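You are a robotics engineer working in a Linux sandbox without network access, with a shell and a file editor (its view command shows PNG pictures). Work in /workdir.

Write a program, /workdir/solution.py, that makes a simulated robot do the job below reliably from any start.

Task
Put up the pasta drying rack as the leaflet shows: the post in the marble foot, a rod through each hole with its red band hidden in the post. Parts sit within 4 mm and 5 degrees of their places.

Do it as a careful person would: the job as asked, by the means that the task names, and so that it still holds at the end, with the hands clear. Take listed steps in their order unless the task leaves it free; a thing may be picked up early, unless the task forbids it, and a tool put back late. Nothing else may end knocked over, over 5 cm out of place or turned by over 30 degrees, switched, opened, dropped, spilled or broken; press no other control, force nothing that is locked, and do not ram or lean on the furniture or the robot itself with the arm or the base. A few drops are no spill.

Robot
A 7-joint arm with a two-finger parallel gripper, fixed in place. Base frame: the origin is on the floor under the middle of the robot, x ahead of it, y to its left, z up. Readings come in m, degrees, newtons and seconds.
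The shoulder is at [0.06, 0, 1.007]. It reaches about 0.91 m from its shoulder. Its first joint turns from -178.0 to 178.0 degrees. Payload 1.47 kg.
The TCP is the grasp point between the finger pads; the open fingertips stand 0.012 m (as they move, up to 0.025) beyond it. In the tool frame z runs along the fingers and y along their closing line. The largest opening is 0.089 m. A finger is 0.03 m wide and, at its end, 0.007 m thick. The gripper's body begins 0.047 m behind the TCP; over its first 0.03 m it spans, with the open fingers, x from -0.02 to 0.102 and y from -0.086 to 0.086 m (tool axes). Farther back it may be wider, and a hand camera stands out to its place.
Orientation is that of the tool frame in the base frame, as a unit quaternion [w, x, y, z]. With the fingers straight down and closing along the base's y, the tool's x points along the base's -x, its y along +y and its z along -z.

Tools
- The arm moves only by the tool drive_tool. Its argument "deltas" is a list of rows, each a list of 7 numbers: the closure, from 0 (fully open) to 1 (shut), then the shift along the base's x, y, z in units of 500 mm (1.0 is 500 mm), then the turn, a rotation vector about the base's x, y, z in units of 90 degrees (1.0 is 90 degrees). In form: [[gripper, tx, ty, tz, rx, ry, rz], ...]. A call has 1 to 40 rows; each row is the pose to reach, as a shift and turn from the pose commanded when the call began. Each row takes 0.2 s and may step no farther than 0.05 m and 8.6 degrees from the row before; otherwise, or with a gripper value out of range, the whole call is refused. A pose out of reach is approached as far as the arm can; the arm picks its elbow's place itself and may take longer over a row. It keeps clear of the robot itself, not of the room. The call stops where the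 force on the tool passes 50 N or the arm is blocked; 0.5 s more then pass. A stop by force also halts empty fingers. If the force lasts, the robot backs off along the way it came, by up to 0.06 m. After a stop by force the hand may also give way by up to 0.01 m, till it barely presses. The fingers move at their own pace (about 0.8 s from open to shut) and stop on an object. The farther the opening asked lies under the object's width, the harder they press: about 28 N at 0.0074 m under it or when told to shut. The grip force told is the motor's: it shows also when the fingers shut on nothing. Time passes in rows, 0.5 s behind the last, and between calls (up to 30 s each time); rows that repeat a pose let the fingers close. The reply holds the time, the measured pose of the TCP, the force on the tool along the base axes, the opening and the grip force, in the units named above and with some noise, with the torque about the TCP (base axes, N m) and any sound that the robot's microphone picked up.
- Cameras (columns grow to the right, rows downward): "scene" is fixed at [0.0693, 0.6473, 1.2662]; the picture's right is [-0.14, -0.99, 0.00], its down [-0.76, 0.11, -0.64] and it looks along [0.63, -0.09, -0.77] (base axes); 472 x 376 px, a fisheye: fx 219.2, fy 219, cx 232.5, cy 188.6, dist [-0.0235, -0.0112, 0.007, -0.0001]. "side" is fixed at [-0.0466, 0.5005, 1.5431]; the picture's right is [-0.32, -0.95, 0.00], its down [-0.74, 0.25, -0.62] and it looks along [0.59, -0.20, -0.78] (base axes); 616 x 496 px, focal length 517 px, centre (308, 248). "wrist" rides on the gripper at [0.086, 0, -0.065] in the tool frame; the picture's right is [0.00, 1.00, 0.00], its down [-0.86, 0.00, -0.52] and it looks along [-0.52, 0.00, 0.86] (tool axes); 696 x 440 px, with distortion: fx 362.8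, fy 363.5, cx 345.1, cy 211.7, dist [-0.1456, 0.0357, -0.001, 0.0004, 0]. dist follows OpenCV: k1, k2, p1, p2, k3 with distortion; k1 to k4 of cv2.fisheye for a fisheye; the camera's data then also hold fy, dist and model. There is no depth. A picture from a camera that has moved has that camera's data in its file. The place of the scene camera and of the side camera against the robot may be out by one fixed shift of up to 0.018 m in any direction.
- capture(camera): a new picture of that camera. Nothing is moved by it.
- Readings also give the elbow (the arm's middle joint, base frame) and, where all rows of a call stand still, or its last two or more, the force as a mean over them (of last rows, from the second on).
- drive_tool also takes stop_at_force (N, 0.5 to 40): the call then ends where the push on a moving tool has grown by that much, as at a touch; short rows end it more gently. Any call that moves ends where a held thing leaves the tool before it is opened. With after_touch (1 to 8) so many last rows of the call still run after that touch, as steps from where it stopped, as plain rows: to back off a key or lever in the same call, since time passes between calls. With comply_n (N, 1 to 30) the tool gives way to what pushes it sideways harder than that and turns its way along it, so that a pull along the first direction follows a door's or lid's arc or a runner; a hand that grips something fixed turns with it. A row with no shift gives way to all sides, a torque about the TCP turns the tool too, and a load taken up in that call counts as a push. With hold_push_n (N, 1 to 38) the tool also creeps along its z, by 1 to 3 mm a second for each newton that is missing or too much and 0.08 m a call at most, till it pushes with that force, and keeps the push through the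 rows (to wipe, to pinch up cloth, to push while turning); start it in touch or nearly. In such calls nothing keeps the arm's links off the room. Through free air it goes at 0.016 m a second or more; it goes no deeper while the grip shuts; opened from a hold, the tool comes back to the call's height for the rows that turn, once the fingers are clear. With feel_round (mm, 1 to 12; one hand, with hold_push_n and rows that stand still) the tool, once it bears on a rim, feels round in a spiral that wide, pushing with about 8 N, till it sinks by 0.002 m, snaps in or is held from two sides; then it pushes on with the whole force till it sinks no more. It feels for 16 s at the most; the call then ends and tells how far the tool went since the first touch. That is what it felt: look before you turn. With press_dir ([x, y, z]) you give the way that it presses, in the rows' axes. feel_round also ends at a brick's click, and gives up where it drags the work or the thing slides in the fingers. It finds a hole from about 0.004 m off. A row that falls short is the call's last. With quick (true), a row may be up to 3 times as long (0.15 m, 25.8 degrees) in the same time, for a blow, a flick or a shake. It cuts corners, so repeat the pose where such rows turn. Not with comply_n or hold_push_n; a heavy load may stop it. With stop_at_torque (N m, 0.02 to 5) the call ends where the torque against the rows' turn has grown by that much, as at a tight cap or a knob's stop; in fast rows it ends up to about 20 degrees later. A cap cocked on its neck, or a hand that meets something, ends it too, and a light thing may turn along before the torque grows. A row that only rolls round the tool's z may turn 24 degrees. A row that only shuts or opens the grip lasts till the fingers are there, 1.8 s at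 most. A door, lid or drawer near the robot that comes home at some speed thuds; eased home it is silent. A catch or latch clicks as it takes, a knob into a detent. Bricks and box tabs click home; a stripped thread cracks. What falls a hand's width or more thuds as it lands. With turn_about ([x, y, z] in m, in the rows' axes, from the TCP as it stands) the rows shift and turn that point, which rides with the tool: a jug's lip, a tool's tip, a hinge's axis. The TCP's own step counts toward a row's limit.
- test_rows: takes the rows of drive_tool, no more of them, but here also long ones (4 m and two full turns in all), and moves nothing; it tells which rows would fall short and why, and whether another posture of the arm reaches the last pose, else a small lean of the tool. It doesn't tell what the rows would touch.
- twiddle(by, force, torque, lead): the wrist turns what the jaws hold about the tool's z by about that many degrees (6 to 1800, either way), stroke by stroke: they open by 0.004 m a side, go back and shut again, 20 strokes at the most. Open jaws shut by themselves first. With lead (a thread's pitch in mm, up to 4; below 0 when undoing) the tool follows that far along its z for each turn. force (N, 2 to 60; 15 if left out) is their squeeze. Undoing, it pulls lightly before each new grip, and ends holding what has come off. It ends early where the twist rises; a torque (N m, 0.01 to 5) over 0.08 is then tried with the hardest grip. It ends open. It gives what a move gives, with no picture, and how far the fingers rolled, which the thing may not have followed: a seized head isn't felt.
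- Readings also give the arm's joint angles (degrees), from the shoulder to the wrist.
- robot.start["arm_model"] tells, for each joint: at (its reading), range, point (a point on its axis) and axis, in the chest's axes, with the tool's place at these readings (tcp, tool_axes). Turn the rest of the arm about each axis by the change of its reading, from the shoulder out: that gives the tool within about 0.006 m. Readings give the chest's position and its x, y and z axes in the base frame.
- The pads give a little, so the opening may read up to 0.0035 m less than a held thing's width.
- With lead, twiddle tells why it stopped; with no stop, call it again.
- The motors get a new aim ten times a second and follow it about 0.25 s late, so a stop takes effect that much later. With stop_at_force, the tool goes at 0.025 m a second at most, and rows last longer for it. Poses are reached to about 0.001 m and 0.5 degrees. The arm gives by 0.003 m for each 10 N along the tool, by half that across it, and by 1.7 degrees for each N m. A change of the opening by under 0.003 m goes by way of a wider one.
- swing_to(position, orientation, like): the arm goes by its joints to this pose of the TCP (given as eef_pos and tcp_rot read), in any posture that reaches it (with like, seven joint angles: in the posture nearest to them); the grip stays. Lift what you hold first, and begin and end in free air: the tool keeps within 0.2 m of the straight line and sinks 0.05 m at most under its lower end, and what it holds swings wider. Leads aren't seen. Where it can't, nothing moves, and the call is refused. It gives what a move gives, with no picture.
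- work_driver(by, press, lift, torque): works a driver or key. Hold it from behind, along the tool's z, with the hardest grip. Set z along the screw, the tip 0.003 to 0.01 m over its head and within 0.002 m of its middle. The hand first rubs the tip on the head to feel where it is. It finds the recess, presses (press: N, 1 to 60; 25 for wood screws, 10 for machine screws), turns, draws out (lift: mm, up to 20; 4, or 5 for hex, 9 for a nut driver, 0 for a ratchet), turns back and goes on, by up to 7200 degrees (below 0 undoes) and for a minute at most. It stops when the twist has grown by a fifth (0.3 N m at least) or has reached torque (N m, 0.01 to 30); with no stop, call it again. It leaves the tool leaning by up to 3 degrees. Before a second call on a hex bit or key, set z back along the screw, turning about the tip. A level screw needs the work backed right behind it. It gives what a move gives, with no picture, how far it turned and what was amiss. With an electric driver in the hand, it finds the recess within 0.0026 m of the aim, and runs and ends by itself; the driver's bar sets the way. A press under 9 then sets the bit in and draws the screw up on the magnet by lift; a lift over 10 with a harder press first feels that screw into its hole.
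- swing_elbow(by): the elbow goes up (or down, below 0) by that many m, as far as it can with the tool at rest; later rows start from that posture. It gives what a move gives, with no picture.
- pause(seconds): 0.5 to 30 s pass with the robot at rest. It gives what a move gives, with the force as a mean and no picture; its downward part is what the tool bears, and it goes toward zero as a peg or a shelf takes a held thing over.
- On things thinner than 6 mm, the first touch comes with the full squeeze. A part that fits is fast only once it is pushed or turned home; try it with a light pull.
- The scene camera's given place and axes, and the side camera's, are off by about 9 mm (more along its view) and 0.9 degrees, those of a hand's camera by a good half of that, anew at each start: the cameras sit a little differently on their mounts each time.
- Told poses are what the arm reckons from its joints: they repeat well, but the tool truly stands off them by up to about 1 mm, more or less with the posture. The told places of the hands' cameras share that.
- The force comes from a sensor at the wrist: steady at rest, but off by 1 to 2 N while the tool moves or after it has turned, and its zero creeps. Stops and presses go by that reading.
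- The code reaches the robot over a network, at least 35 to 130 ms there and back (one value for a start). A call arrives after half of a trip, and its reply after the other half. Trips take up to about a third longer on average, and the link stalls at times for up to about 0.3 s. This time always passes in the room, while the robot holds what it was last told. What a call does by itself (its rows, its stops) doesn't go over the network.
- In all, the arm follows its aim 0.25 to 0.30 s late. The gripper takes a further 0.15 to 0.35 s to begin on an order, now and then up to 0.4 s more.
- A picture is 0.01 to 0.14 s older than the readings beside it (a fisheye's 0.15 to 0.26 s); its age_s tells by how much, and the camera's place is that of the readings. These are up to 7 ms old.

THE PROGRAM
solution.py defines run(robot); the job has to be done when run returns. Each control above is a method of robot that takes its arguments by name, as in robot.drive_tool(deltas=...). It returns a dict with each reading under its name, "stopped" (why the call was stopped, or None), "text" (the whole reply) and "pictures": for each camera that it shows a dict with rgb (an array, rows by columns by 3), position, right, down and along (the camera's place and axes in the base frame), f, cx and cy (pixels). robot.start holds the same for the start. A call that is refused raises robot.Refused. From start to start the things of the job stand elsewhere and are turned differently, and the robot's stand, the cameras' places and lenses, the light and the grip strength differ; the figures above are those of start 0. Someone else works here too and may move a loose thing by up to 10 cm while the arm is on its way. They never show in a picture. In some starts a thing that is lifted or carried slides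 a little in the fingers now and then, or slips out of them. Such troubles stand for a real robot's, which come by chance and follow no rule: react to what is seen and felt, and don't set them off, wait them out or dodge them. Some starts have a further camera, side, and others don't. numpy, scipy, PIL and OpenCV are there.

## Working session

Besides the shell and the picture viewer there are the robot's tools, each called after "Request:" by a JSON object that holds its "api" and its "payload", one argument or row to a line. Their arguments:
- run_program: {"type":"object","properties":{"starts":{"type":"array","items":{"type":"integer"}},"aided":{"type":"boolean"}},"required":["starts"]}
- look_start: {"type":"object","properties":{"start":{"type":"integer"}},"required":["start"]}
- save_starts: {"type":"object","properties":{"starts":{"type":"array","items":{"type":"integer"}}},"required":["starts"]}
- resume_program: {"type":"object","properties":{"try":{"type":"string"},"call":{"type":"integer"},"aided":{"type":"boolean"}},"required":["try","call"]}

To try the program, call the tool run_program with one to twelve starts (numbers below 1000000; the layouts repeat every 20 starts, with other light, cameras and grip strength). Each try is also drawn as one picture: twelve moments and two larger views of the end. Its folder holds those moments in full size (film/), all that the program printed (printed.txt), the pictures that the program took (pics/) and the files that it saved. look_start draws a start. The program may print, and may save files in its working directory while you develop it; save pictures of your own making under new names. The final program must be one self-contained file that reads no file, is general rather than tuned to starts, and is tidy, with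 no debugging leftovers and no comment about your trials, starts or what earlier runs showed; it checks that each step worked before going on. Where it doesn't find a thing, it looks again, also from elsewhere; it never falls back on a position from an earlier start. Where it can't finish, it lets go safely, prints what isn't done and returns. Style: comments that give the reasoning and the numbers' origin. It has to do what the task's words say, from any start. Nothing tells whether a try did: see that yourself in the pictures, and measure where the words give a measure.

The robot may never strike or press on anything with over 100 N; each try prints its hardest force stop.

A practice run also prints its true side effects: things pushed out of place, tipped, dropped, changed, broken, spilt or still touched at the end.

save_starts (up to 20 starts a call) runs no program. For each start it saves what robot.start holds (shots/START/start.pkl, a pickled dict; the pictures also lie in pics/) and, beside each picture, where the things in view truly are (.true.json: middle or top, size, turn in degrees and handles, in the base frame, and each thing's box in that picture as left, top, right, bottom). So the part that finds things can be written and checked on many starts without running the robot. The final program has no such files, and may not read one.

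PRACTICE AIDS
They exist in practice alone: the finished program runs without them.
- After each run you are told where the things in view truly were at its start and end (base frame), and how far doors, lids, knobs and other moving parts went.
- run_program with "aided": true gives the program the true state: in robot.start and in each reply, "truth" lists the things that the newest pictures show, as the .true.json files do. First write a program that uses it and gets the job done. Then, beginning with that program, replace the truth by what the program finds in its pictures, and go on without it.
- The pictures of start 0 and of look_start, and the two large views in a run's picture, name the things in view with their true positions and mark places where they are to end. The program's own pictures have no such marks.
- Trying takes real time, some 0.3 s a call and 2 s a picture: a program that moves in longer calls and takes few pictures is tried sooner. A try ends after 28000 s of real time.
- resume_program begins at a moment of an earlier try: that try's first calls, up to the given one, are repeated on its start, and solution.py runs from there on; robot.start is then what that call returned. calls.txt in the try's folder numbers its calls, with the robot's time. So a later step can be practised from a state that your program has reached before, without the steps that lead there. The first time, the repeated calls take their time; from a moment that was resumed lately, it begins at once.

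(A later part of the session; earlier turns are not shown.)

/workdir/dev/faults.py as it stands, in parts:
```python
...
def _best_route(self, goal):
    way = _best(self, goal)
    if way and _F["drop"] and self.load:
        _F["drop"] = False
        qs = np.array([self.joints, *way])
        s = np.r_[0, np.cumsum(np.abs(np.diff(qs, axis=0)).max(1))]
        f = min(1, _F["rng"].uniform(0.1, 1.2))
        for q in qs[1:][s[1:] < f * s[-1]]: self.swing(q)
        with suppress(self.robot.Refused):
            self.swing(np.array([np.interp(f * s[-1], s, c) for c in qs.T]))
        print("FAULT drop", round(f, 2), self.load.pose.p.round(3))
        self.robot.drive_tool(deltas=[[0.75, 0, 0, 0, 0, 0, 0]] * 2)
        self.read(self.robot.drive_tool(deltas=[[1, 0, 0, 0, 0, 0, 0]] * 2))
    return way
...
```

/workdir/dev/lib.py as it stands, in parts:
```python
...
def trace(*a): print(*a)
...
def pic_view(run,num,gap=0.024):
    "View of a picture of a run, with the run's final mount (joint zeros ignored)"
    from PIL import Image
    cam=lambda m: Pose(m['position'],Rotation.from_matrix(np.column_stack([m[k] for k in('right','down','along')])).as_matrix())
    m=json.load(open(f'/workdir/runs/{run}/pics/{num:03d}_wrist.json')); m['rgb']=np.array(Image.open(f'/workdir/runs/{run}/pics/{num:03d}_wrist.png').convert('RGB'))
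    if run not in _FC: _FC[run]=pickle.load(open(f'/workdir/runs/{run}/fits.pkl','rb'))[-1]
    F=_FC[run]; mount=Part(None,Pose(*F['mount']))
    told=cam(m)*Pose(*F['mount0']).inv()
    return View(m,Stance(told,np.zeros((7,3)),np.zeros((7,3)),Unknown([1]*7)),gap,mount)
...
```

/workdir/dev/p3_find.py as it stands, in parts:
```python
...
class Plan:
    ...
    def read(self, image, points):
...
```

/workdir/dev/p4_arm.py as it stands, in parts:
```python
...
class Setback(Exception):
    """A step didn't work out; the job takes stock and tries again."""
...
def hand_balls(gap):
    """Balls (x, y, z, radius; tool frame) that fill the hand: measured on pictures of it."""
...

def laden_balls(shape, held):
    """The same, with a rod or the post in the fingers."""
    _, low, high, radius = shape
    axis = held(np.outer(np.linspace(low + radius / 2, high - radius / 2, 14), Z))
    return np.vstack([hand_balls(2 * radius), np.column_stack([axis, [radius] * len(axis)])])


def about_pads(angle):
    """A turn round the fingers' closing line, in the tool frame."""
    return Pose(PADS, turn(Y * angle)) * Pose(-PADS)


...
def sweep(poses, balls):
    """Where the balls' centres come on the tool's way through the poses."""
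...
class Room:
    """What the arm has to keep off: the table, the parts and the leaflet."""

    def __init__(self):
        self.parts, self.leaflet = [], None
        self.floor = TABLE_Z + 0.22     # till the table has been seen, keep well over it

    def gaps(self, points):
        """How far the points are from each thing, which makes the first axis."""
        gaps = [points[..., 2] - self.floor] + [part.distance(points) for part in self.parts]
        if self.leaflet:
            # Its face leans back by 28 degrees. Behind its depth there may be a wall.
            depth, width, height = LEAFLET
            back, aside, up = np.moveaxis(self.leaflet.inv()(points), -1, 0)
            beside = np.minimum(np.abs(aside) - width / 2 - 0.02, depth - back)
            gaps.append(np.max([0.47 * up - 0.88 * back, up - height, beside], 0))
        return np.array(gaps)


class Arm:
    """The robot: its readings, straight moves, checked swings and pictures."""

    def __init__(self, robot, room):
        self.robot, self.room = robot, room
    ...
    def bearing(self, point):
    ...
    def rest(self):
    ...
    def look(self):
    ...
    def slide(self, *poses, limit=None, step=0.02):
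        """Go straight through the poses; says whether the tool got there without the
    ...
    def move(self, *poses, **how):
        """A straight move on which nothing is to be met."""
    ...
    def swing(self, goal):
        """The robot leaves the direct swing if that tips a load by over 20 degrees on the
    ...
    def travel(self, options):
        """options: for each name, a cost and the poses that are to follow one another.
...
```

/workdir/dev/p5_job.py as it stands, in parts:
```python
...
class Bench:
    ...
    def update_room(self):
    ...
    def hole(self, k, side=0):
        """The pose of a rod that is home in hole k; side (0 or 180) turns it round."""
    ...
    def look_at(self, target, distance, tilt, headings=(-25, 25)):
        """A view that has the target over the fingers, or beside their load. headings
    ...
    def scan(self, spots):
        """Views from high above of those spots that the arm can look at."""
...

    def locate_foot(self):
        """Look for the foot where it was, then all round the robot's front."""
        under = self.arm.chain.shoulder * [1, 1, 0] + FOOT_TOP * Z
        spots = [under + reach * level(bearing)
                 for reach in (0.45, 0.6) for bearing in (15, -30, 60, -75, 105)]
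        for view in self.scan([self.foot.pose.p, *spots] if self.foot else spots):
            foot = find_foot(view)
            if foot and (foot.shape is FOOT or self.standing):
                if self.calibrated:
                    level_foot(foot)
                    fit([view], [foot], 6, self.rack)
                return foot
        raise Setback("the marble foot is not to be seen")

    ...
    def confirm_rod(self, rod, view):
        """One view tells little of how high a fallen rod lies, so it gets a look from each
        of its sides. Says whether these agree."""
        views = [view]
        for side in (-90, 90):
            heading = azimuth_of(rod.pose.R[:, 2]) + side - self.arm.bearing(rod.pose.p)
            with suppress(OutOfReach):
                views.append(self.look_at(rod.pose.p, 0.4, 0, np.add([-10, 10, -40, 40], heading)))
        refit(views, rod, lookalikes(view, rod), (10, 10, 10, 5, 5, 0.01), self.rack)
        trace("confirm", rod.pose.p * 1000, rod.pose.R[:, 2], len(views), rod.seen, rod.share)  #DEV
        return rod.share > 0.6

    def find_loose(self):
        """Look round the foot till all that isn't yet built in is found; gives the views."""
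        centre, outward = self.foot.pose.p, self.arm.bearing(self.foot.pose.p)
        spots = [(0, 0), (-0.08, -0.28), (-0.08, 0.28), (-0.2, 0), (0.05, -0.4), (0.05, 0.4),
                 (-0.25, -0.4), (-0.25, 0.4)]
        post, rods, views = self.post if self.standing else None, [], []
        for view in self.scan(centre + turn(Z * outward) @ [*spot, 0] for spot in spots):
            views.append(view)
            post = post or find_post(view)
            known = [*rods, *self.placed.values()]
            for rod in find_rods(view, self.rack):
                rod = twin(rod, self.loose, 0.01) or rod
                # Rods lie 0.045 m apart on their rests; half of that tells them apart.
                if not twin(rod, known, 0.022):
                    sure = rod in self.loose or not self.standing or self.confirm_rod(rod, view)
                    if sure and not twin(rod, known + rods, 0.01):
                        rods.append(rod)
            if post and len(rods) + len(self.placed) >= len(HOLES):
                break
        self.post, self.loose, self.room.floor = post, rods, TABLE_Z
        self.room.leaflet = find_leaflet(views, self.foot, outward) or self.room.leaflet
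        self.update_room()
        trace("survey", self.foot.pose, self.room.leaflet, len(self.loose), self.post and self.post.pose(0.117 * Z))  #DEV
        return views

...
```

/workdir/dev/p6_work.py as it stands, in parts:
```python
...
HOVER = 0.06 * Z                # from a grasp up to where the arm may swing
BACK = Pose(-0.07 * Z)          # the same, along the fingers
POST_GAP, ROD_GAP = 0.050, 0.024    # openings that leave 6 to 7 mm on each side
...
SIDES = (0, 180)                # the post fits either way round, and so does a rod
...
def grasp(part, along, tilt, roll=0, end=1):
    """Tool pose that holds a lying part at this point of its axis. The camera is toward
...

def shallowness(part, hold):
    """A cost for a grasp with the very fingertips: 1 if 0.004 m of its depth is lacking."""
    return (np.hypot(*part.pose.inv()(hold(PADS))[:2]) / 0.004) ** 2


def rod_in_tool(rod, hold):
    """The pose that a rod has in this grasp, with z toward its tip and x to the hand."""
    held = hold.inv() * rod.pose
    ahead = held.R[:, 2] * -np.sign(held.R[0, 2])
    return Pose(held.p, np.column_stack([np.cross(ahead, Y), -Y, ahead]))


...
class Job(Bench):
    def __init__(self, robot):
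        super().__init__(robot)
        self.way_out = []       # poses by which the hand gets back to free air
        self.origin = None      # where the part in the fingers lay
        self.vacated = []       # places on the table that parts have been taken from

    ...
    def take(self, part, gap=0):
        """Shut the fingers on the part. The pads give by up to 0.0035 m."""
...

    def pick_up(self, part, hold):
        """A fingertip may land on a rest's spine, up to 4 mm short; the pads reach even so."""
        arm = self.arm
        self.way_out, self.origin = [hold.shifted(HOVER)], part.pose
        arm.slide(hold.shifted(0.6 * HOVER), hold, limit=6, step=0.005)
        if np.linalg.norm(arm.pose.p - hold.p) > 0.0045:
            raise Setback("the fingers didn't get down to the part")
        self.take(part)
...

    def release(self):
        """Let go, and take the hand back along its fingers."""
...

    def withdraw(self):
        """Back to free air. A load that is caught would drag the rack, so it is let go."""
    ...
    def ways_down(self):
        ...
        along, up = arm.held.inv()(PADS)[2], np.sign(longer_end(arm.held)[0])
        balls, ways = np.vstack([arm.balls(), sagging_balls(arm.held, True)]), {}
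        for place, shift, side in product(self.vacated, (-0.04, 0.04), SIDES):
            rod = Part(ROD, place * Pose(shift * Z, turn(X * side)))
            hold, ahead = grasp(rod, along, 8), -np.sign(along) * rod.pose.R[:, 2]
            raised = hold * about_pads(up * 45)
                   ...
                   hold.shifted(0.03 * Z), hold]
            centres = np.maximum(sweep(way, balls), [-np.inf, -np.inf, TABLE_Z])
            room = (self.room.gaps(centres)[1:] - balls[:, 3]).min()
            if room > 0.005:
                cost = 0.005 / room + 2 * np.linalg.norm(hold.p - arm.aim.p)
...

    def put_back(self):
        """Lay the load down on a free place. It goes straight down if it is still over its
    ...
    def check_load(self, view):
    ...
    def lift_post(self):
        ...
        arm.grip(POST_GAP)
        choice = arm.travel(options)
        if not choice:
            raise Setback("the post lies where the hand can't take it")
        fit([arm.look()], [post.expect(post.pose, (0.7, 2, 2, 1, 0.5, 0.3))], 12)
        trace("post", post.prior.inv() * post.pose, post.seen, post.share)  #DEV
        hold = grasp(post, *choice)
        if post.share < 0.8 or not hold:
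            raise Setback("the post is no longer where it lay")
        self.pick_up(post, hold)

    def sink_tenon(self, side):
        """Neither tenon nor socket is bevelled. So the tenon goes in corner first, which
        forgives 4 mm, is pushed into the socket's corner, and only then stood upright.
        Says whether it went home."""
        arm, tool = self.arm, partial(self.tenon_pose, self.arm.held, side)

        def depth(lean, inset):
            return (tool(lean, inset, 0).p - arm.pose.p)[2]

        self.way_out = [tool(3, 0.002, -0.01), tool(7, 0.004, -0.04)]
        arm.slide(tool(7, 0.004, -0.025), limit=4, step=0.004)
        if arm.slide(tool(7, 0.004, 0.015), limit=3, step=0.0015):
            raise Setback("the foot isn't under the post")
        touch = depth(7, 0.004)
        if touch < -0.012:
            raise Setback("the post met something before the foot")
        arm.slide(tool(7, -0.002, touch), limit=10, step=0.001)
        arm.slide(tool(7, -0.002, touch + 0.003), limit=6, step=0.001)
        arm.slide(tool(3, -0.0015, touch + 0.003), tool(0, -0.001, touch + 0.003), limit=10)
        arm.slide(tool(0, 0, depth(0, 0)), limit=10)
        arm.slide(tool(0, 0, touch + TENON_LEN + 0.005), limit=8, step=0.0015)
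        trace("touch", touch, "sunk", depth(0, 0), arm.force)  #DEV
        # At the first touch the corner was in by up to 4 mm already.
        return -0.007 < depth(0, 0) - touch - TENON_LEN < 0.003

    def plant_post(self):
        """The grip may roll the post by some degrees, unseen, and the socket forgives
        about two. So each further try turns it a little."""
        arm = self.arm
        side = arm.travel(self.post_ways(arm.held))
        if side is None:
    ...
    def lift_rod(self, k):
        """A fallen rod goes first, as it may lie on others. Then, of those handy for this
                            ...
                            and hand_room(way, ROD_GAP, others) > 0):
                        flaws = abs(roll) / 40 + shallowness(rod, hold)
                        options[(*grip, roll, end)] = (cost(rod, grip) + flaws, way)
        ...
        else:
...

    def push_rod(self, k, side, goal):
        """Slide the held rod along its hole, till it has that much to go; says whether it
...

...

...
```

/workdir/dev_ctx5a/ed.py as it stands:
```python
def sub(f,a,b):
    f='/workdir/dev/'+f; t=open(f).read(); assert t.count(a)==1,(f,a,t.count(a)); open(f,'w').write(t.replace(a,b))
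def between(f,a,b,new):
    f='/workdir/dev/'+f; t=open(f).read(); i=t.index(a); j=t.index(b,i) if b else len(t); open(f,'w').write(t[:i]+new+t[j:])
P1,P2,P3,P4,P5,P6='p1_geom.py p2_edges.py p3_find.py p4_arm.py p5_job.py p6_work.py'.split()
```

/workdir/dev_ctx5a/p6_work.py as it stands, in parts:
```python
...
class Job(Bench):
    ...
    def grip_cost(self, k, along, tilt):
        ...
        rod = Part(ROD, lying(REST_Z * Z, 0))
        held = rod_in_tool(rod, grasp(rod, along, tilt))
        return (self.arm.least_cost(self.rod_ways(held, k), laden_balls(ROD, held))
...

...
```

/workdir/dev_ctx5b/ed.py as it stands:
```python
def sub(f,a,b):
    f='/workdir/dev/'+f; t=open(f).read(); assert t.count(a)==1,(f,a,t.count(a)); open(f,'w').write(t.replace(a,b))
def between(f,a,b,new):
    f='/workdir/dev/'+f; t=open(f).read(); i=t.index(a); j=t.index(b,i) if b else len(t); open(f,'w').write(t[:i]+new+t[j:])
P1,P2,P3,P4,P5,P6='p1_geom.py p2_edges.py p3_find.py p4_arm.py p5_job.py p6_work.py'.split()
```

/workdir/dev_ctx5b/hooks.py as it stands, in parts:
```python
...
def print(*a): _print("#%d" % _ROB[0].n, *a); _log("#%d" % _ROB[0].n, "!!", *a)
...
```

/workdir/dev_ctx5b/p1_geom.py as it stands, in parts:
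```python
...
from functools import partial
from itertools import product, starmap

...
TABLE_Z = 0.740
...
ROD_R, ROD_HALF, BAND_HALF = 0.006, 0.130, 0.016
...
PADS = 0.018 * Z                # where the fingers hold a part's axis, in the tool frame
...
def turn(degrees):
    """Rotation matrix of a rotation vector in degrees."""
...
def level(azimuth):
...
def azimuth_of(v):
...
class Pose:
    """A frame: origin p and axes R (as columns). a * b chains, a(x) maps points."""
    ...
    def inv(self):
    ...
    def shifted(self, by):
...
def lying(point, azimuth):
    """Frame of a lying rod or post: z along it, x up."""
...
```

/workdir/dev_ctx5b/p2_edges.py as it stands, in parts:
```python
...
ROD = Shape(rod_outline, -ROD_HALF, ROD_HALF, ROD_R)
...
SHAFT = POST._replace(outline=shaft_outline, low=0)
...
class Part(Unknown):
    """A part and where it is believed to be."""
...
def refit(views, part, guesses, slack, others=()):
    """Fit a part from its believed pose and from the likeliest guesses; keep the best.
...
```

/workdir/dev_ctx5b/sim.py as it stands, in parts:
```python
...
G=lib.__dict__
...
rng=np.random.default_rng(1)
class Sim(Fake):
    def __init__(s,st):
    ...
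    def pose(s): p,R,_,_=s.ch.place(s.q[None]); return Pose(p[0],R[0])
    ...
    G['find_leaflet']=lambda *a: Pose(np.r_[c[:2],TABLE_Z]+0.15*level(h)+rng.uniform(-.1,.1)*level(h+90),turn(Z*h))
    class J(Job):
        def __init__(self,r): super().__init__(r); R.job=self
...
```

Request:
{"api": "run_program", "payload": {
  "starts": [20,22,25,36]
}}

```text
start 20: the program ran to its end; ended at 978 s after 469 calls; force stops 0; side effects: none; picture: runs/017_start20/film.png
truly, at the start (base frame, m): rack post middle [0.748, 0.118, 0.758], turned -45.0 degrees; drying rod middle [0.331, 0.612, 0.758], turned -58.0 degrees; drying rod middle [0.355, 0.573, 0.758], turned -58.0 degrees; drying rod middle [0.379, 0.535, 0.758], turned -58.0 degrees; drying rod middle [0.403, 0.497, 0.758], turned -58.0 degrees; drying rod middle [0.673, 0.321, 0.758], turned -44.0 degrees; drying rod middle [0.706, 0.29, 0.758], turned -44.0 degrees; drying rod middle [0.739, 0.259, 0.758], turned -44.0 degrees; drying rod middle [0.771, 0.228, 0.758], turned -44.0 degrees
truly, at the end (base frame, m): rack post middle [0.534, 0.407, 0.889], turned -45.0 degrees; drying rod middle [0.534, 0.407, 0.933], turned -67.0 degrees; drying rod middle [0.535, 0.407, 0.914], turned -90.0 degrees; drying rod middle [0.535, 0.407, 0.895], turned 68.0 degrees; drying rod middle [0.535, 0.406, 0.876], turned -133.0 degrees; drying rod middle [0.534, 0.407, 0.952], turned -45.0 degrees; drying rod middle [0.534, 0.408, 0.971], turned -22.0 degrees; drying rod middle [0.534, 0.406, 0.99], turned -179.0 degrees; drying rod middle [0.534, 0.408, 1.009], turned 23.0 degrees; marble foot middle [0.534, 0.407, 0.756], turned -45.0 degrees; rod rest middle [0.723, 0.274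, 0.748], turned -43.0 degrees
#94 FAULT drop 0.75 [0.328 0.396 1.009]
#96 Setback: the part has left the fingers.
#154 FAULT drop 0.45 [0.35  0.472 1.179]
#156 Setback: the part has left the fingers.
#303 FAULT drop 0.98 [0.6   0.21  1.038]
#305 Setback: the part has left the fingers.
#361 FAULT drop 0.98 [0.67  0.25  1.057]
#363 Setback: the part has left the fingers.
#469 The rack is up.
#469 real 1476 cpu 126 pics 97

start 22: the program ran to its end; ended at 1132 s after 530 calls; force stops 0; side effects: none; picture: runs/017_start22/film.png
truly, at the start (base frame, m): rack post middle [0.462, -0.345, 0.758], turned -90.0 degrees; drying rod middle [0.48, 0.304, 0.758], turned -115.0 degrees; drying rod middle [0.461, 0.263, 0.758], turned -115.0 degrees; drying rod middle [0.441, 0.222, 0.758], turned -115.0 degrees; drying rod middle [0.422, 0.181, 0.758], turned -115.0 degrees; drying rod middle [0.401, -0.139, 0.758], turned -81.0 degrees; drying rod middle [0.408, -0.183, 0.758], turned -81.0 degrees; drying rod middle [0.415, -0.227, 0.758], turned -81.0 degrees; drying rod middle [0.422, -0.272, 0.758], turned -81.0 degrees; marble foot middle [0.515, 0.01, 0.756], turned -90.0 degrees; rod rest middle [0.451, 0.241, 0.748], turned -115.0 degrees; rod rest middle [0.412, -0.206, 0.748], turned -81.0 degrees
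truly, at the end (base frame, m): rack post middle [0.515, 0.01, 0.889], turned 90.0 degrees; drying rod middle [0.515, 0.009, 1.009], turned 158.0 degrees; drying rod middle [0.516, 0.009, 0.933], turned 68.0 degrees; drying rod middle [0.515, 0.01, 0.914], turned 43.0 degrees; drying rod middle [0.516, 0.01, 0.895], turned -157.0 degrees; drying rod middle [0.515, 0.009, 0.876], turned -178.0 degrees; drying rod middle [0.515, 0.01, 0.952], turned -90.0 degrees; drying rod middle [0.516, 0.01, 0.971], turned 113.0 degrees; drying rod middle [0.515, 0.011, 0.99], turned 135.0 degrees; marble foot middle [0.515, 0.01, 0.756], turned -90.0 degrees; rod rest middle [0.422, -0.206, 0.748], turned -83.0 degrees; leaflet middle [0.778, 0.008, 0.873], turned -98.0 degrees
#105 FAULT pivot 1 39
#142 FAULT pivot 2 46
#149 Setback: the part sits askew in the fingers.
#236 FAULT drop 1 [ 0.32  -0.046  1.004]
#238 Setback: the part has left the fingers.
#353 FAULT pivot 5 38
#361 Setback: the part sits askew in the fingers.
#464 FAULT drop 1 [0.459 0.207 1.079]
#466 Setback: the part has left the fingers.
#530 The rack is up.
#530 real 1710 cpu 184 pics 104

start 25: the program crashed; ended at 285 s after 151 calls; force stops 0; side effects: dt rod4 is still touched; picture: runs/017_start25/film.png
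truly, at the start (base frame, m): rack post middle [0.606, 0.118, 0.758], turned -45.0 degrees; drying rod middle [0.222, 0.676, 0.758], turned -49.0 degrees; drying rod middle [0.251, 0.642, 0.758], turned -49.0 degrees; drying rod middle [0.281, 0.609, 0.758], turned -49.0 degrees; drying rod middle [0.311, 0.575, 0.758], turned -49.0 degrees; drying rod middle [0.461, 0.269, 0.758], turned -44.0 degrees; drying rod middle [0.494, 0.238, 0.758], turned -44.0 degrees; drying rod middle [0.526, 0.207, 0.758], turned -44.0 degrees; drying rod middle [0.558, 0.175, 0.758], turned -44.0 degrees; rod rest middle [0.511, 0.221, 0.748], turned -44.0 degrees; marble foot middle [0.392, 0.407, 0.756], turned -45.0 degrees; leaflet middle [0.616, 0.504, 0.873], turned -47.0 degrees
truly, at the end (base frame, m): rack post middle [0.393, 0.406, 0.889], turned -45.0 degrees; drying rod middle [0.222, 0.676, 0.758], turned -49.0 degrees; drying rod middle [0.393, 0.407, 0.914], turned -90.0 degrees; drying rod middle [0.393, 0.407, 0.895], turned -112.0 degrees; drying rod middle [0.393, 0.406, 0.876], turned -135.0 degrees; drying rod middle [0.489, 0.276, 1.0], turned -57.0 degrees; drying rod middle [0.494, 0.238, 0.758], turned -44.0 degrees; drying rod middle [0.526, 0.207, 0.758], turned -44.0 degrees; drying rod middle [0.558, 0.175, 0.758], turned -44.0 degrees; rod rest middle [0.511, 0.221, 0.748], turned -44.0 degrees; marble foot middle [0.392, 0.407, 0.756], turned -45.0 degrees; leaflet middle [0.616, 0.504, 0.873], turned -47.0 degrees
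#151 real 438 cpu 38 pics 33
Traceback (most recent call last):
  File "solution.py", line 1852, in run
    try: _run(_ROB[0])
         ~~~~^^^^^^^^^
  File "solution.py", line 1799, in run
    _run0(robot)
    ~~~~~^^^^^^^
  File "solution.py", line 1739, in run
    job.work()
    ~~~~~~~~^^
  File "solution.py", line 1711, in work
    self.thread_rod(k)
    ~~~~~~~~~~~~~~~^^^
  File "solution.py", line 1619, in thread_rod
    side = self.sight_hole(k, wide)
  File "solution.py", line 1595, in sight_hole
    choice = arm.travel({
  File "solution.py", line 1005, in travel
    way = self.best_route(goal)
  File "solution.py", line 1788, in _best_route
    for q in qs[1:][s[1:] < f * s[-1]]: self.swing(q)
                                        ~~~~~~~~~~^^^
  File "solution.py", line 986, in swing
    reply = self.robot.swing_to(position=order.p.tolist(), orientation=[w, x, y, z],
  File "solution.py", line 1837, in call
    try: out = getattr(s.r, name)(**kw)
               ~~~~~~~~~~~~~~~~~~^^^^^^
Refused: it found no way there; nothing moved

start 36: the program ran to its end; ended at 1196 s after 580 calls; force stops 0; side effects: none; picture: runs/017_start36/film.png
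truly, at the start (base frame, m): rack post middle [0.412, -0.395, 0.758], turned -90.0 degrees; drying rod middle [0.375, 0.259, 0.758], turned -68.0 degrees; drying rod middle [0.392, 0.217, 0.758], turned -68.0 degrees; drying rod middle [0.409, 0.176, 0.758], turned -68.0 degrees; drying rod middle [0.426, 0.134, 0.758], turned -68.0 degrees; drying rod middle [0.393, -0.192, 0.758], turned -92.0 degrees; drying rod middle [0.392, -0.237, 0.758], turned -92.0 degrees; drying rod middle [0.39, -0.282, 0.758], turned -92.0 degrees; drying rod middle [0.388, -0.327, 0.758], turned -92.0 degrees; marble foot middle [0.465, -0.04, 0.756], turned -90.0 degrees; leaflet middle [0.718, -0.004, 0.873], turned -90.0 degrees; rod rest middle [0.401, 0.195, 0.748], turned -68.0 degrees; rod rest middle [0.391, -0.26, 0.748], turned -92.0 degrees
truly, at the end (base frame, m): rack post middle [0.465, -0.04, 0.889], turned 90.0 degrees; drying rod middle [0.406, 0.246, 0.758], turned -67.0 degrees; drying rod middle [0.465, -0.04, 0.914], turned 47.0 degrees; drying rod middle [0.465, -0.039, 0.895], turned 20.0 degrees; drying rod middle [0.465, -0.04, 0.876], turned 0.0 degrees; drying rod middle [0.465, -0.04, 0.933], turned 67.0 degrees; drying rod middle [0.552, -0.11, 0.832], turned -150.0 degrees; drying rod middle [0.465, -0.039, 0.952], turned -90.0 degrees; drying rod middle [0.467, -0.039, 0.971], turned -67.0 degrees; rod rest middle [0.4, 0.195, 0.748], turned -68.0 degrees; marble foot middle [0.465, -0.04, 0.756], turned -90.0 degrees; leaflet middle [0.741, 0.002, 0.873], turned -91.0 degrees
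#229 FAULT drop 0.36 [ 0.577 -0.137  1.045]
#231 Setback: the part has left the fingers.
#299 FAULT pivot 5 38
#307 Setback: the part sits askew in the fingers.
#391 FAULT drop 0.17 [0.406 0.251 0.854]
#393 Setback: the part has left the fingers.
#422 Setback: the fingers didn't get down to the part.
#448 Setback: the fingers didn't get down to the part.
#498 Setback: the fingers didn't get down to the part.
#547 Setback: the fingers didn't get down to the part.
#578 Setback: the fingers didn't get down to the part.
#580 Not done: hole 7 has no rod; hole 8 has no rod.
#580 real 1740 cpu 241 pics 130
```

```bash
cd /workdir; awk -F'[# ]' '$2>=229' runs/017_start36/trace.txt | grep -v 'sits\|costs\|travel \[-*[0-9.]* [0-9]*\]\| post <\|route\|on line\|held\|pushed' | cut -c1-150 | head -60; ls runs/017_start36/film
```

```text
#229 !! FAULT drop 0.36 [ 0.577 -0.137  1.045]
#230 SOUND heard thud
#231 !! Setback: the part has left the fingers.
#252 confirm [545.2 -113.5 833.8] [-0.5813 0.4024 0.7072] 3 169 0.9704
#255 survey <465.5 -39.2 771.8 | 0.00 0.00 0.05> <633.5 -30.9 740.0 | 0.00 0.00 0.46> 4 [0.4652 -0.0391 0.8887]
#255 travel [0.03 20 0 1] 2.55 [-25 13 -12 122 -9 61 -29] 2
#259 rod <0.2 1.1 -1.2 | 0.16 -0.01 -0.00> 0.7582 51 1
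#264 travel [180 0.4] 1.18 [4 34 0 57 1 107 5] 2
#284 travel [0 [-0.105 20] 0] 1.25 [-33 -44 19 145 22 60 152] 2
#295 travel [-0.05 20 0 1] 0.86 [-34 28 -1 99 -10 69 -28] 1
#298 rod <0.4 1.8 -1.5 | -0.03 -0.09 -0.00> 0.7584 67 1
#298 travel fault 0.12 [-63 10 20 133 20 25 -59] 1
#299 !! FAULT pivot 5 38
#302 travel [0 0.4] 0.86 [-46 -30 -7 133 16 72 100] 1
#308 travel [<391.1 -281.2 740.0 | -1.71 -89.99 -1.71> 0.04 0] 0.95 [-27 15 -4 104 -24 107 -28] 2
#313 stopped: stopped in row 7: limit [0.2, 0.2, -0.6]
#331 confirm [344.4 -283.7 756] [0.997 0.0041 -0.0773] 3 228 0.9956
#353 survey <465.5 -39.2 771.8 | 0.00 0.00 0.05> <639.2 -2.8 740.0 | 0.00 0.00 0.46> 2 [0.4652 -0.0392 0.8887]
#353 travel [-0.05 20 0 1] 0.86 [-79 -12 25 154 35 31 95] 2
#357 rod <0.5 -0.1 0.2 | -0.06 -0.05 -0.00> 0.7565 69 1
#362 travel [0 0.4] 0.59 [-47 -30 -6 133 17 72 99] 2
#381 travel [-0.05 20 0 -1] 0.95 [25 23 10 107 0 68 13] 2
#385 rod <0.5 0.2 -0.5 | -0.10 0.07 0.00> 0.7584 69 1
#391 !! FAULT drop 0.17 [0.406 0.251 0.854]
#393 !! Setback: the part has left the fingers.
#412 confirm [406.1 247.8 757.7] [0.9193 0.3935 0.0004] 3 228 1
#418 confirm [552.6 -109.3 831.4] [-0.6327 0.3606 0.6854] 3 198 0.9293
#418 survey <465.5 -39.2 771.8 | 0.00 0.00 0.05> <639.2 -2.8 740.0 | 0.00 0.00 0.46> 2 [0.466 -0.0393 0.8885]
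#418 travel [-0.05 20 0 -1] 0.74 [34 26 -1 102 4 71 7] 1
#421 rod <0.6 -0.6 -0.3 | -0.06 0.01 0.00> 0.7582 67 1
#422 stopped: stopped in row 13: limit [-0.6, -0.4, 1.1]
#422 !! Setback: the fingers didn't get down to the part.
#440 confirm [406.1 247.9 757.8] [0.9189 0.3945 -0.0005] 3 206 1
#443 survey <465.5 -39.2 771.8 | 0.00 0.00 0.05> <639.2 -2.8 740.0 | 0.00 0.00 0.46> 2 [0.4664 -0.0392 0.8885]
#443 travel [-0.05 20 0 -1] 1.1 [34 26 -1 102 4 71 7] 2
#447 rod <0.5 -0.0 0.1 | -0.07 0.05 0.00> 0.7583 67 1
#448 stopped: stopped in row 13: limit [-0.7, -0.5, 1.4]
#448 !! Setback: the fingers didn't get down to the part.
#465 confirm [405.9 247.5 756.7] [0.9197 0.3927 -0.0008] 3 228 1
#472 REFUSED swing_to it found no way there; nothing moved [ -3 -39   9 114  12 100 126] [136 -47  -5 127 -11 121 -20]
#473 REFUSED swing_to it found no way there; nothing moved [ -3 -39   9 114  12 100 126] [111 -48   7 127  -7 118 -36]
#474 REFUSED swing_to it found no way there; nothing moved [ -3 -39   9 114  12 100 126] [ 85 -53  19 128  -2 116 -54]
#476 REFUSED swing_to it found no way there; nothing moved [-11 -19  55 110  11 122  79] [ 14  62 151 123 -17 133  25]
#477 REFUSED swing_to it found no way there; nothing moved [-11 -19  55 110  11 122  79] [ 60 -63  28 128   3 117 -75]
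#478 REFUSED swing_to it found no way there; nothing moved [-11 -19  55 110  11 122  79] [ 34 -76  31 127  10 120 -99]
#479 REFUSED swing_to it found no way there; nothing moved [-11 -19  55 110  11 122  79] [ 64  89 153 119  -8 147  87]
#480 REFUSED swing_to it found no way there; nothing moved [-11 -19  55 110  11 122  79] [-102  -65   20  102   19  143  132]
#487 REFUSED swing_to it found no way there; nothing moved [-23 -10  40  89  11  93 137] [-74 -39 -10 114  -2  98 145]
#494 survey <465.5 -39.2 771.8 | 0.00 0.00 0.05> <639.2 -2.8 740.0 | 0.00 0.00 0.46> 1 [0.4652 -0.039 0.8891]
#494 travel [-0.05 20 0 -1] 1.71 [28 26 4 102 1 70 9] 1
#497 rod <0.9 -0.6 -1.2 | -0.04 -0.07 0.00> 0.7576 69 0.9855
#498 stopped: stopped in row 13: limit [-0.2, -0.1, 0.8]
#498 !! Setback: the fingers didn't get down to the part.
#515 confirm [405.5 247.6 757.2] [0.9199 0.3921 -0.0024] 3 204 1
#522 REFUSED swing_to it found no way there; nothing moved [  9 -38   2 114   7  99 132] [-95 -62  20 102  19 141 139]
#531 confirm [628.7 -100.4 979.3] [0.5815 0.0384 0.8127] 2 59 0.339
#539 REFUSED swing_to it found no way there; nothing moved [-94  -8  16  81  -2 113 150] [-37 -77  23 105  47 137 149]
#543 survey <465.5 -39.2 771.8 | 0.00 0.00 0.05> <646.6 -2.1 740.0 | 0.00 0.00 -1.54> 1 [0.4663 -0.0396 0.8885]
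#543 travel [-0.05 20 0 -1] 1.43 [34 26 -1 102 4 71 7] 1
#546 rod <0.7 -0.1 -0.2 | 0.06 0.09 0.00> 0.7579 68 1
00_0s.png
01_42s.png
02_82s.png
03_124s.png
04_189s.png
05_270s.png
06_417s.png
07_592s.png
08_776s.png
09_918s.png
10_1077s.png
11_1196s.png
```

```bash
cd /workdir; ls runs/017_start36/pics | grep png | tr '\n' ' ' | sed 's/_wrist.png//g' | cut -c150-700; grep -A3 "^#422 \|^#420 \|^#313 " runs/017_start36/texts.txt | cut -c1-100; cat dev/mont.py | head -30
```

```text
0 186 189 196 203 214 218 224 231 234 241 247 258 261 266 277 280 283 287 290 293 296 301 306 311 314 321 327 339 342 352 365 368 371 374 377 380 383 387 390 393 396 400 404 410 414 417 423 430 434 439 449 452 456 459 462 465 468 471 479 482 485 488 491 494 499 505 508 511 514 517 520 524 536 539 543 547 550 556 560 563 566 569 572 575 579 582 586 589 593 598 601 608 612 615 618 621 624 627 630 633 
#313 drive_tool {'stop_at_force': 6}
time_s: 655.4
eef_pos: [0.4045, -0.2825, 0.7968]
tcp_rot: [0.0, 0.998, -0.02, -0.065]
--
#420 pause {'seconds': 0.5}
time_s: 858.6
eef_pos: [0.458, 0.2682, 0.8355]
tcp_rot: [0.034, 0.965, 0.196, -0.169]
--
#422 drive_tool {'stop_at_force': 6}
time_s: 862.1
eef_pos: [0.4577, 0.2688, 0.7846]
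tcp_rot: [0.035, 0.965, 0.196, -0.169]
import sys,cv2,numpy as np
def mont(ims,cols,out,scale=1):
    h=max(i.shape[0] for i in ims); w=max(i.shape[1] for i in ims)
    ims=[cv2.copyMakeBorder(i,0,h-i.shape[0],0,w-i.shape[1],cv2.BORDER_CONSTANT) for i in ims]
    while len(ims)%cols: ims.append(np.zeros_like(ims[0]))
    m=np.vstack([np.hstack(ims[r:r+cols]) for r in range(0,len(ims),cols)])
    if scale!=1: m=cv2.resize(m,None,fx=scale,fy=scale,interpolation=cv2.INTER_AREA if scale<1 else cv2.INTER_CUBIC)
    cv2.imwrite(out,m)
if __name__=='__main__':
    ims=[]
    for f in sys.argv[3:]:
        i=cv2.imread(f); cv2.putText(i,f.split('/')[-1][:-4],(3,15),0,0.5,(0,255,255),1); ims.append(i)
    mont(ims,int(sys.argv[1]),'/workdir/pics/m.png',float(sys.argv[2]))
```

```bash
cd /workdir; P=runs/017_start36/pics; python3 dev/mont.py 3 0.75 $P/287_wrist.png $P/290_wrist.png $P/293_wrist.png $P/296_wrist.png $P/377_wrist.png $P/471_wrist.png
```

```text
(no output)
```

View /workdir/pics/m.png

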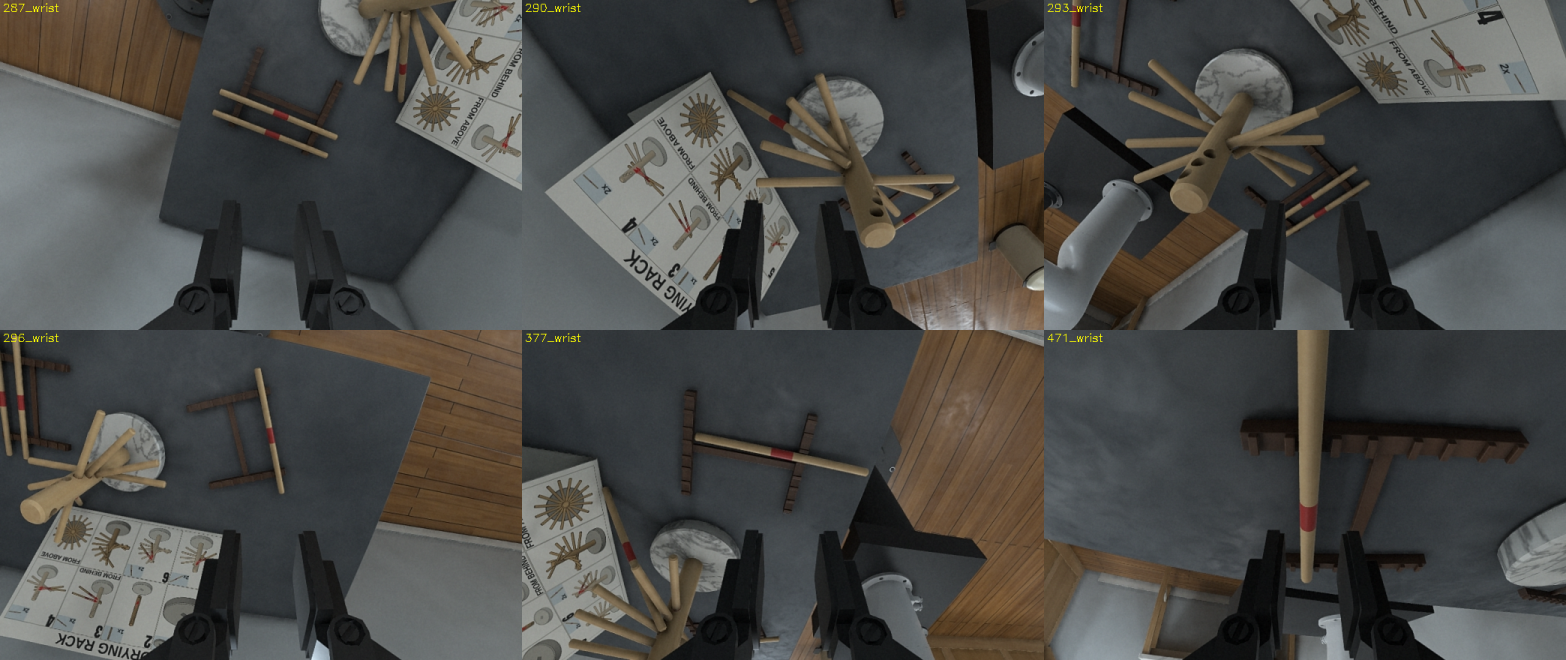

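```bash
cd /workdir; cat > /tmp/e.py <<'EOF'
from ed import *
sub(P1,'import product, starmap','import chain, product, starmap')
sub(P5,'''    def locate_foot(self):''','''    def peer(self, target, azimuths):
        """Slanting views of the target, heading for those azimuths that the arm can."""
        for azimuth in azimuths:
            with suppress(OutOfReach):
                headings = np.add([-10, 10, -35, 35], azimuth - self.arm.bearing(target))
                yield self.look_at(target, 0.4, 5, headings)

    def locate_foot(self):''')
between(P5,'''        views = [view]
        for side in''','        refit(views, rod, lookalikes','''        views = [view, *self.peer(rod.pose.p, azimuth_of(rod.pose.R[:, 2]) + np.array([-90, 90]))]
''')
sub(P5,'''        for view in self.scan(centre + turn(Z * outward) @ [*spot, 0] for spot in spots):
''','''        for view in chain(self.scan(centre + turn(Z * outward) @ [*spot, 0] for spot in spots),
                          self.peer(centre, outward + np.array([60, 140, -140, -60]))):
''')
sub(P4,'''        return np.array(gaps)
''','''        return np.array(gaps)

    def along(self, poses, balls):
        """The room round the balls, the table aside, at each step of the tool's way."""
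        centres = np.maximum(sweep(poses, balls), [-np.inf, -np.inf, TABLE_Z])
        return (self.gaps(centres)[1:] - balls[:, 3]).min((0, 2))
''')
between(P4,'def laden_balls','def about_pads','''def load_balls(shape, held):
    """Balls along a rod or the post in the fingers."""
    _, low, high, radius = shape
    axis = held(np.outer(np.linspace(low + radius / 2, high - radius / 2, 20), Z))
    return np.column_stack([axis, [radius] * len(axis)])


def laden_balls(shape, held):
    return np.vstack([hand_balls(2 * shape.radius), load_balls(shape, held)])


''')
sub(P6,'''            centres = np.maximum(sweep(way, balls), [-np.inf, -np.inf, TABLE_Z])
            room = (self.room.gaps(centres)[1:] - balls[:, 3]).min()
''','''            room = self.room.along(way, balls).min()
''')
sub(P6,'(-0.04, 0.04), SIDES','(-0.03, 0.03), SIDES')
sub(P6,'''        balls, ways = np.vstack(''','''        tilt = np.clip(np.degrees(np.arcsin(arm.held.R[2, 2])), -30, 30)
        balls, ways = np.vstack(''')
sub(P6,'grasp(rod, along, 8)','grasp(rod, along, tilt)')
sub(P6,'''        self.vacated = [] ''','''        self.blocked = []       # places of the TCP that the hand didn't get down to
        self.vacated = [] ''')
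between(P6,'    def pick_up(self','    def release(self','''    def reach_for(self, part, outside, hold):
        """A fingertip may land on a rest's spine, up to 4 mm short; the pads reach even so."""
        arm = self.arm
        self.way_out, self.origin = [outside], part.pose
        arm.slide(outside.shifted(0.4 * (hold.p - outside.p)), hold, limit=6, step=0.005)
        if np.linalg.norm(arm.pose.p - hold.p) > 0.0045:
            self.blocked.append(hold.p)
            raise Setback("the fingers didn't get down to the part")
        self.take(part)

    def flaws(self, rod, hold):
        """What speaks against a grasp: 1 if 0.004 m of its depth is lacking, and 3 for each
        time that the hand was blocked there."""
        lacking = np.hypot(*rod.pose.inv()(hold(PADS))[:2])
        blocks = sum(np.linalg.norm(hold.p - place) < 0.02 for place in self.blocked)
        return (lacking / 0.004) ** 2 + 3 * blocks

    def pick_up(self, part, hold):
        arm = self.arm
        self.reach_for(part, hold.shifted(HOVER), hold)
        x, y, _ = part.pose((part.shape.low + part.shape.high) / 2 * Z)
        self.vacated.append(lying([x, y, TABLE_Z], azimuth_of(part.pose.R[:, 2])))
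        arm.move(hold.shifted(HOVER), step=0.008)
        self.way_out = []
        self.check_load(arm.look())

''')
between(P6,'def shallowness','def rod_in_tool','')
sub(P6,'flaws = abs(roll) / 40 + shallowness(rod, hold)','flaws = abs(roll) / 40 + self.flaws(rod, hold)')
between(P6,'''            choice = arm.travel(options)
            if choice:
                break''','    def push_rod(','''            choice = arm.travel(options)
            if choice:
                self.pick_up(rod, self.aim_at(rod, choice))
                return
            self.rescue(rod)
        raise Setback("no rod lies where the hand can take it")

    def aim_at(self, rod, grip):
        """A last look from close by; gives the tool's pose for that grip."""
        guesses = [rod.pose * Pose([up, aside, 0])
                   for up, aside in product((-0.008, 0, 0.008), (-0.005, 0, 0.005))]
        refit([self.arm.look()], rod, guesses, (0.7, 4, 4, 2, 0.5, 0.01), self.rack)
        trace("rod", rod.prior.inv() * rod.pose, rod.pose.p[2], rod.seen, rod.share)  #DEV
        hold = grasp(rod, *grip)
        self.loose.remove(rod)
        if rod.share < 0.7 or not hold:
            raise Setback("the rod is no longer where it lay")
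        rod.pose = hold * rod_in_tool(rod, hold)
        return hold

    def ways_free(self, rod):
        """Ways to take a rod by any grip, and to draw it to where it has the most room. It
        may rub along what it lies on."""
        room = Room([part for part in self.room.parts if part is not rod], self.room.leaflet)
        shifts = [HOVER + far * level(azimuth)
                  for far in (0.03, 0.08, 0.15) for azimuth in range(0, 360, 30)]
        rooms = [room.along([rod.pose, rod.pose.shifted(shift)], load_balls(ROD, Pose()))
                 for shift in shifts]
        exits = sorted(((0.02 / r[-1], tuple(shift)) for r, shift in zip(rooms, shifts)
                        if r.min() > min(r[0], 0) - 0.002 and r[-1] > 0.01))
        ways, hand = {}, hand_balls(ROD_GAP)
        for grip in product((-0.11, -0.08, -0.04, 0.04, 0.08, 0.11), (-30, -10, 10, 30),
                            (0, -25, 25, -50, 50), (1, -1)):
            hold = grasp(rod, *grip)
            if not hold or np.min(hold(hand[:, :3])[:, 2] - hand[:, 3]) < TABLE_Z:
                continue
            for cost, shift in exits[:6]:
                way = [hold * BACK, hold, hold.shifted(shift)]
                least = room.along(way, hand).min()
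                if least > 0.003:
                    ways[grip, shift] = (cost + 0.01 / least + self.flaws(rod, hold), way)
                    break
        return ways

    def rescue(self, rod):
        """Lay a rod in the open that has fallen where no grip for a hole fits, if it can be
        got at."""
        arm = self.arm
        choice = arm.travel(self.ways_free(rod))
        if choice:
            hold = self.aim_at(rod, choice[0])
            self.reach_for(rod, hold * BACK, hold)
            self.way_out = [hold.shifted(choice[1])]
            self.withdraw()
            if arm.load:
                self.put_back()
            raise Setback("a rod had to be moved first")

''')
EOF
cd dev; PYTHONPATH=.:$PYTHONPATH python3 /tmp/e.py; cat > /tmp/e.py <<'EOF'
from ed import *
sub(P4,'''    def __init__(self):
        self.parts, self.leaflet = [], None''','''    def __init__(self, parts=(), leaflet=None):
        self.parts, self.leaflet = parts, leaflet''')
sub('faults.py','''        for q in qs[1:][s[1:] < f * s[-1]]: self.swing(q)
        with suppress(self.robot.Refused):
''','''        with suppress(self.robot.Refused):
            for q in qs[1:][s[1:] < f * s[-1]]: self.swing(q)
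''')
EOF
PYTHONPATH=.:$PYTHONPATH python3 /tmp/e.py; cd ..
cat > dev/resc.py <<'EOF'
# geometric test of grips/rescue on random fallen rods: resc.py start n
import sys; sys.path.insert(0,'/workdir/dev')
src=open('/workdir/dev/sim.py').read()
src=src[:src.index("    class J(Job):")]+'''
    job=Job(R); R.job=job; job.foot=foot; job.post=Part(SHAFT,foot.pose*Pose(R=turn(Z*0))); job.room.floor=TABLE_Z
    job.room.leaflet=G['find_leaflet'](); job.arm.grip(ROD_GAP)
    for trial in range(14):
        k=int(rng.integers(2,8)); job.placed={i:Part(ROD,job.hole(i)) for i in range(k)}; job.loose=[]; job.update_room()
        kind=['flat','foot','lean','fan'][trial%4]
        B=load_balls(ROD,Pose())[:,:3]; B=np.outer(np.linspace(-.125,.125,80),Z)
        for _ in range(200000):
            a=rng.uniform(0,360); pos=foot.pose.p*[1,1,0]+level(rng.uniform(0,360))*rng.uniform(0.03,0.14)
            sl={'flat':0,'foot':rng.uniform(0,14),'lean':rng.uniform(30,60),'fan':rng.uniform(0,25)}[kind]
            pos[2]=TABLE_Z+ROD_R+0.13*np.sin(np.radians(sl)) if kind!='fan' else rng.uniform(0.89,1.0)
            P=lying(pos,a)*Pose(R=turn(Y*sl)); g=job.room.gaps(P(B))[1:]-ROD_R
            if g.min()<-0.0005: continue
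            g2=job.room.gaps(P(B)-0.003*Z)[1:]-ROD_R
            if kind=='flat' or (kind=='foot' and g2[0].min()<0) or (kind=='lean' and g2[2:-1].min()<0) or (kind=='fan' and (g2[2:-1].min(1)<0).sum()>1): break
        else: continue
        rod=Part(ROD,P); job.loose=[rod]; job.update_room(); R.q=np.array(st['joint angles'],float); R.q=np.array([job.arm.bearing(foot.pose.p),-20,0,90,0,110,140.]); job.arm.rest()
        out=[]
        def aim(rod,grip): out.append(grip); raise Setback('x')
        job.aim_at=aim; t=time.time(); wf=Job.ways_free
        job.ways_free=lambda r:(out.append('rescue %d'%len(w:=wf(job,r))),w)[1]
        with suppress(Setback): job.lift_rod(k)
        print(s,kind,k,(foot.pose.inv()(P.p)*100).round(),round(sl),out,'%.0fs'%(time.time()-t),flush=True)
'''
exec(src)
EOF
(python3 dev/resc.py 16 > /tmp/a.txt 2>&1 & python3 dev/resc.py 0 > /tmp/b.txt 2>&1; wait); cat /tmp/a.txt /tmp/b.txt
```

```text
16 flat 6 [-9. -7. -3.] 0 [(-0.105, 32, 0, -1)] 3s
16 foot 7 [ -3. -13.  -0.] 11 [(-0.05, 20, 0, 1)] 4s
16 lean 6 [-4.  8.  7.] 50 [(-0.05, 20, -15, 1)] 3s
16 fan 6 [-1.  7. 13.] 9 ['rescue 34', (-0.04, -10, 50, 1)] 8s
16 flat 6 [-8. -9. -3.] 0 [(-0.11, 8, 0, -1)] 4s
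16 foot 5 [-0.  9.  0.] 13 [(-0.05, 20, 0, 1)] 3s
16 lean 4 [-8.  9.  8.] 57 ['rescue 84', (-0.11, 30, 25, -1)] 10s
16 fan 5 [-1. -4. 13.] 25 ['rescue 0'] 2s
16 flat 2 [  0. -10.  -3.] 0 [(-0.11, 8, 0, -1)] 3s
16 foot 7 [7. 9. 0.] 12 [(-0.05, 20, 0, 1)] 3s
16 lean 7 [  3. -12.   9.] 60 [(-0.05, 20, 0, 1)] 4s
16 fan 5 [10. -9. 16.] 18 [(-0.05, 20, 0, -1)] 3s
16 flat 5 [ 9. -9. -3.] 0 [(-0.05, 20, 0, -1)] 3s
16 foot 6 [-10.  -7.  -0.] 11 [(-0.05, 20, 0, 1)] 3s
0 flat 6 [-12.   1.  -3.] 0 [(-0.11, 8, 0, -1)] 2s
0 foot 7 [-12.  -7.  -0.] 11 [(-0.05, 20, 0, 1)] 2s
0 lean 6 [-3. -7.  6.] 44 [(-0.05, 20, -15, 1)] 3s
0 fan 6 [  4. -12.  15.] 18 [(-0.05, 20, -15, 1)] 3s
0 flat 2 [10. -6. -3.] 0 ['rescue 18'] 3s
0 foot 6 [-12.  -6.  -0.] 11 [(-0.05, 20, 15, -1)] 3s
0 lean 4 [-10.  -3.   6.] 39 [(-0.05, 20, 0, 1)] 4s
0 fan 3 [ 5. -7. 15.] 23 [(-0.11, 20, -15, 1)] 3s
0 flat 4 [-4. -9. -3.] 0 [(-0.11, 8, 0, -1)] 2s
0 foot 2 [2. 9. 0.] 14 [(-0.11, 20, 0, 1)] 2s
0 lean 5 [-3. 10.  8.] 55 [(-0.11, 20, 0, -1)] 3s
0 fan 7 [  1. -10.  12.] 24 ['rescue 77', (-0.11, -10, 50, 1)] 8s
0 flat 6 [11.  6. -3.] 0 ['rescue 2'] 2s
0 foot 5 [-7. -9. -1.] 8 [(-0.05, 20, 0, -1)] 3s
```

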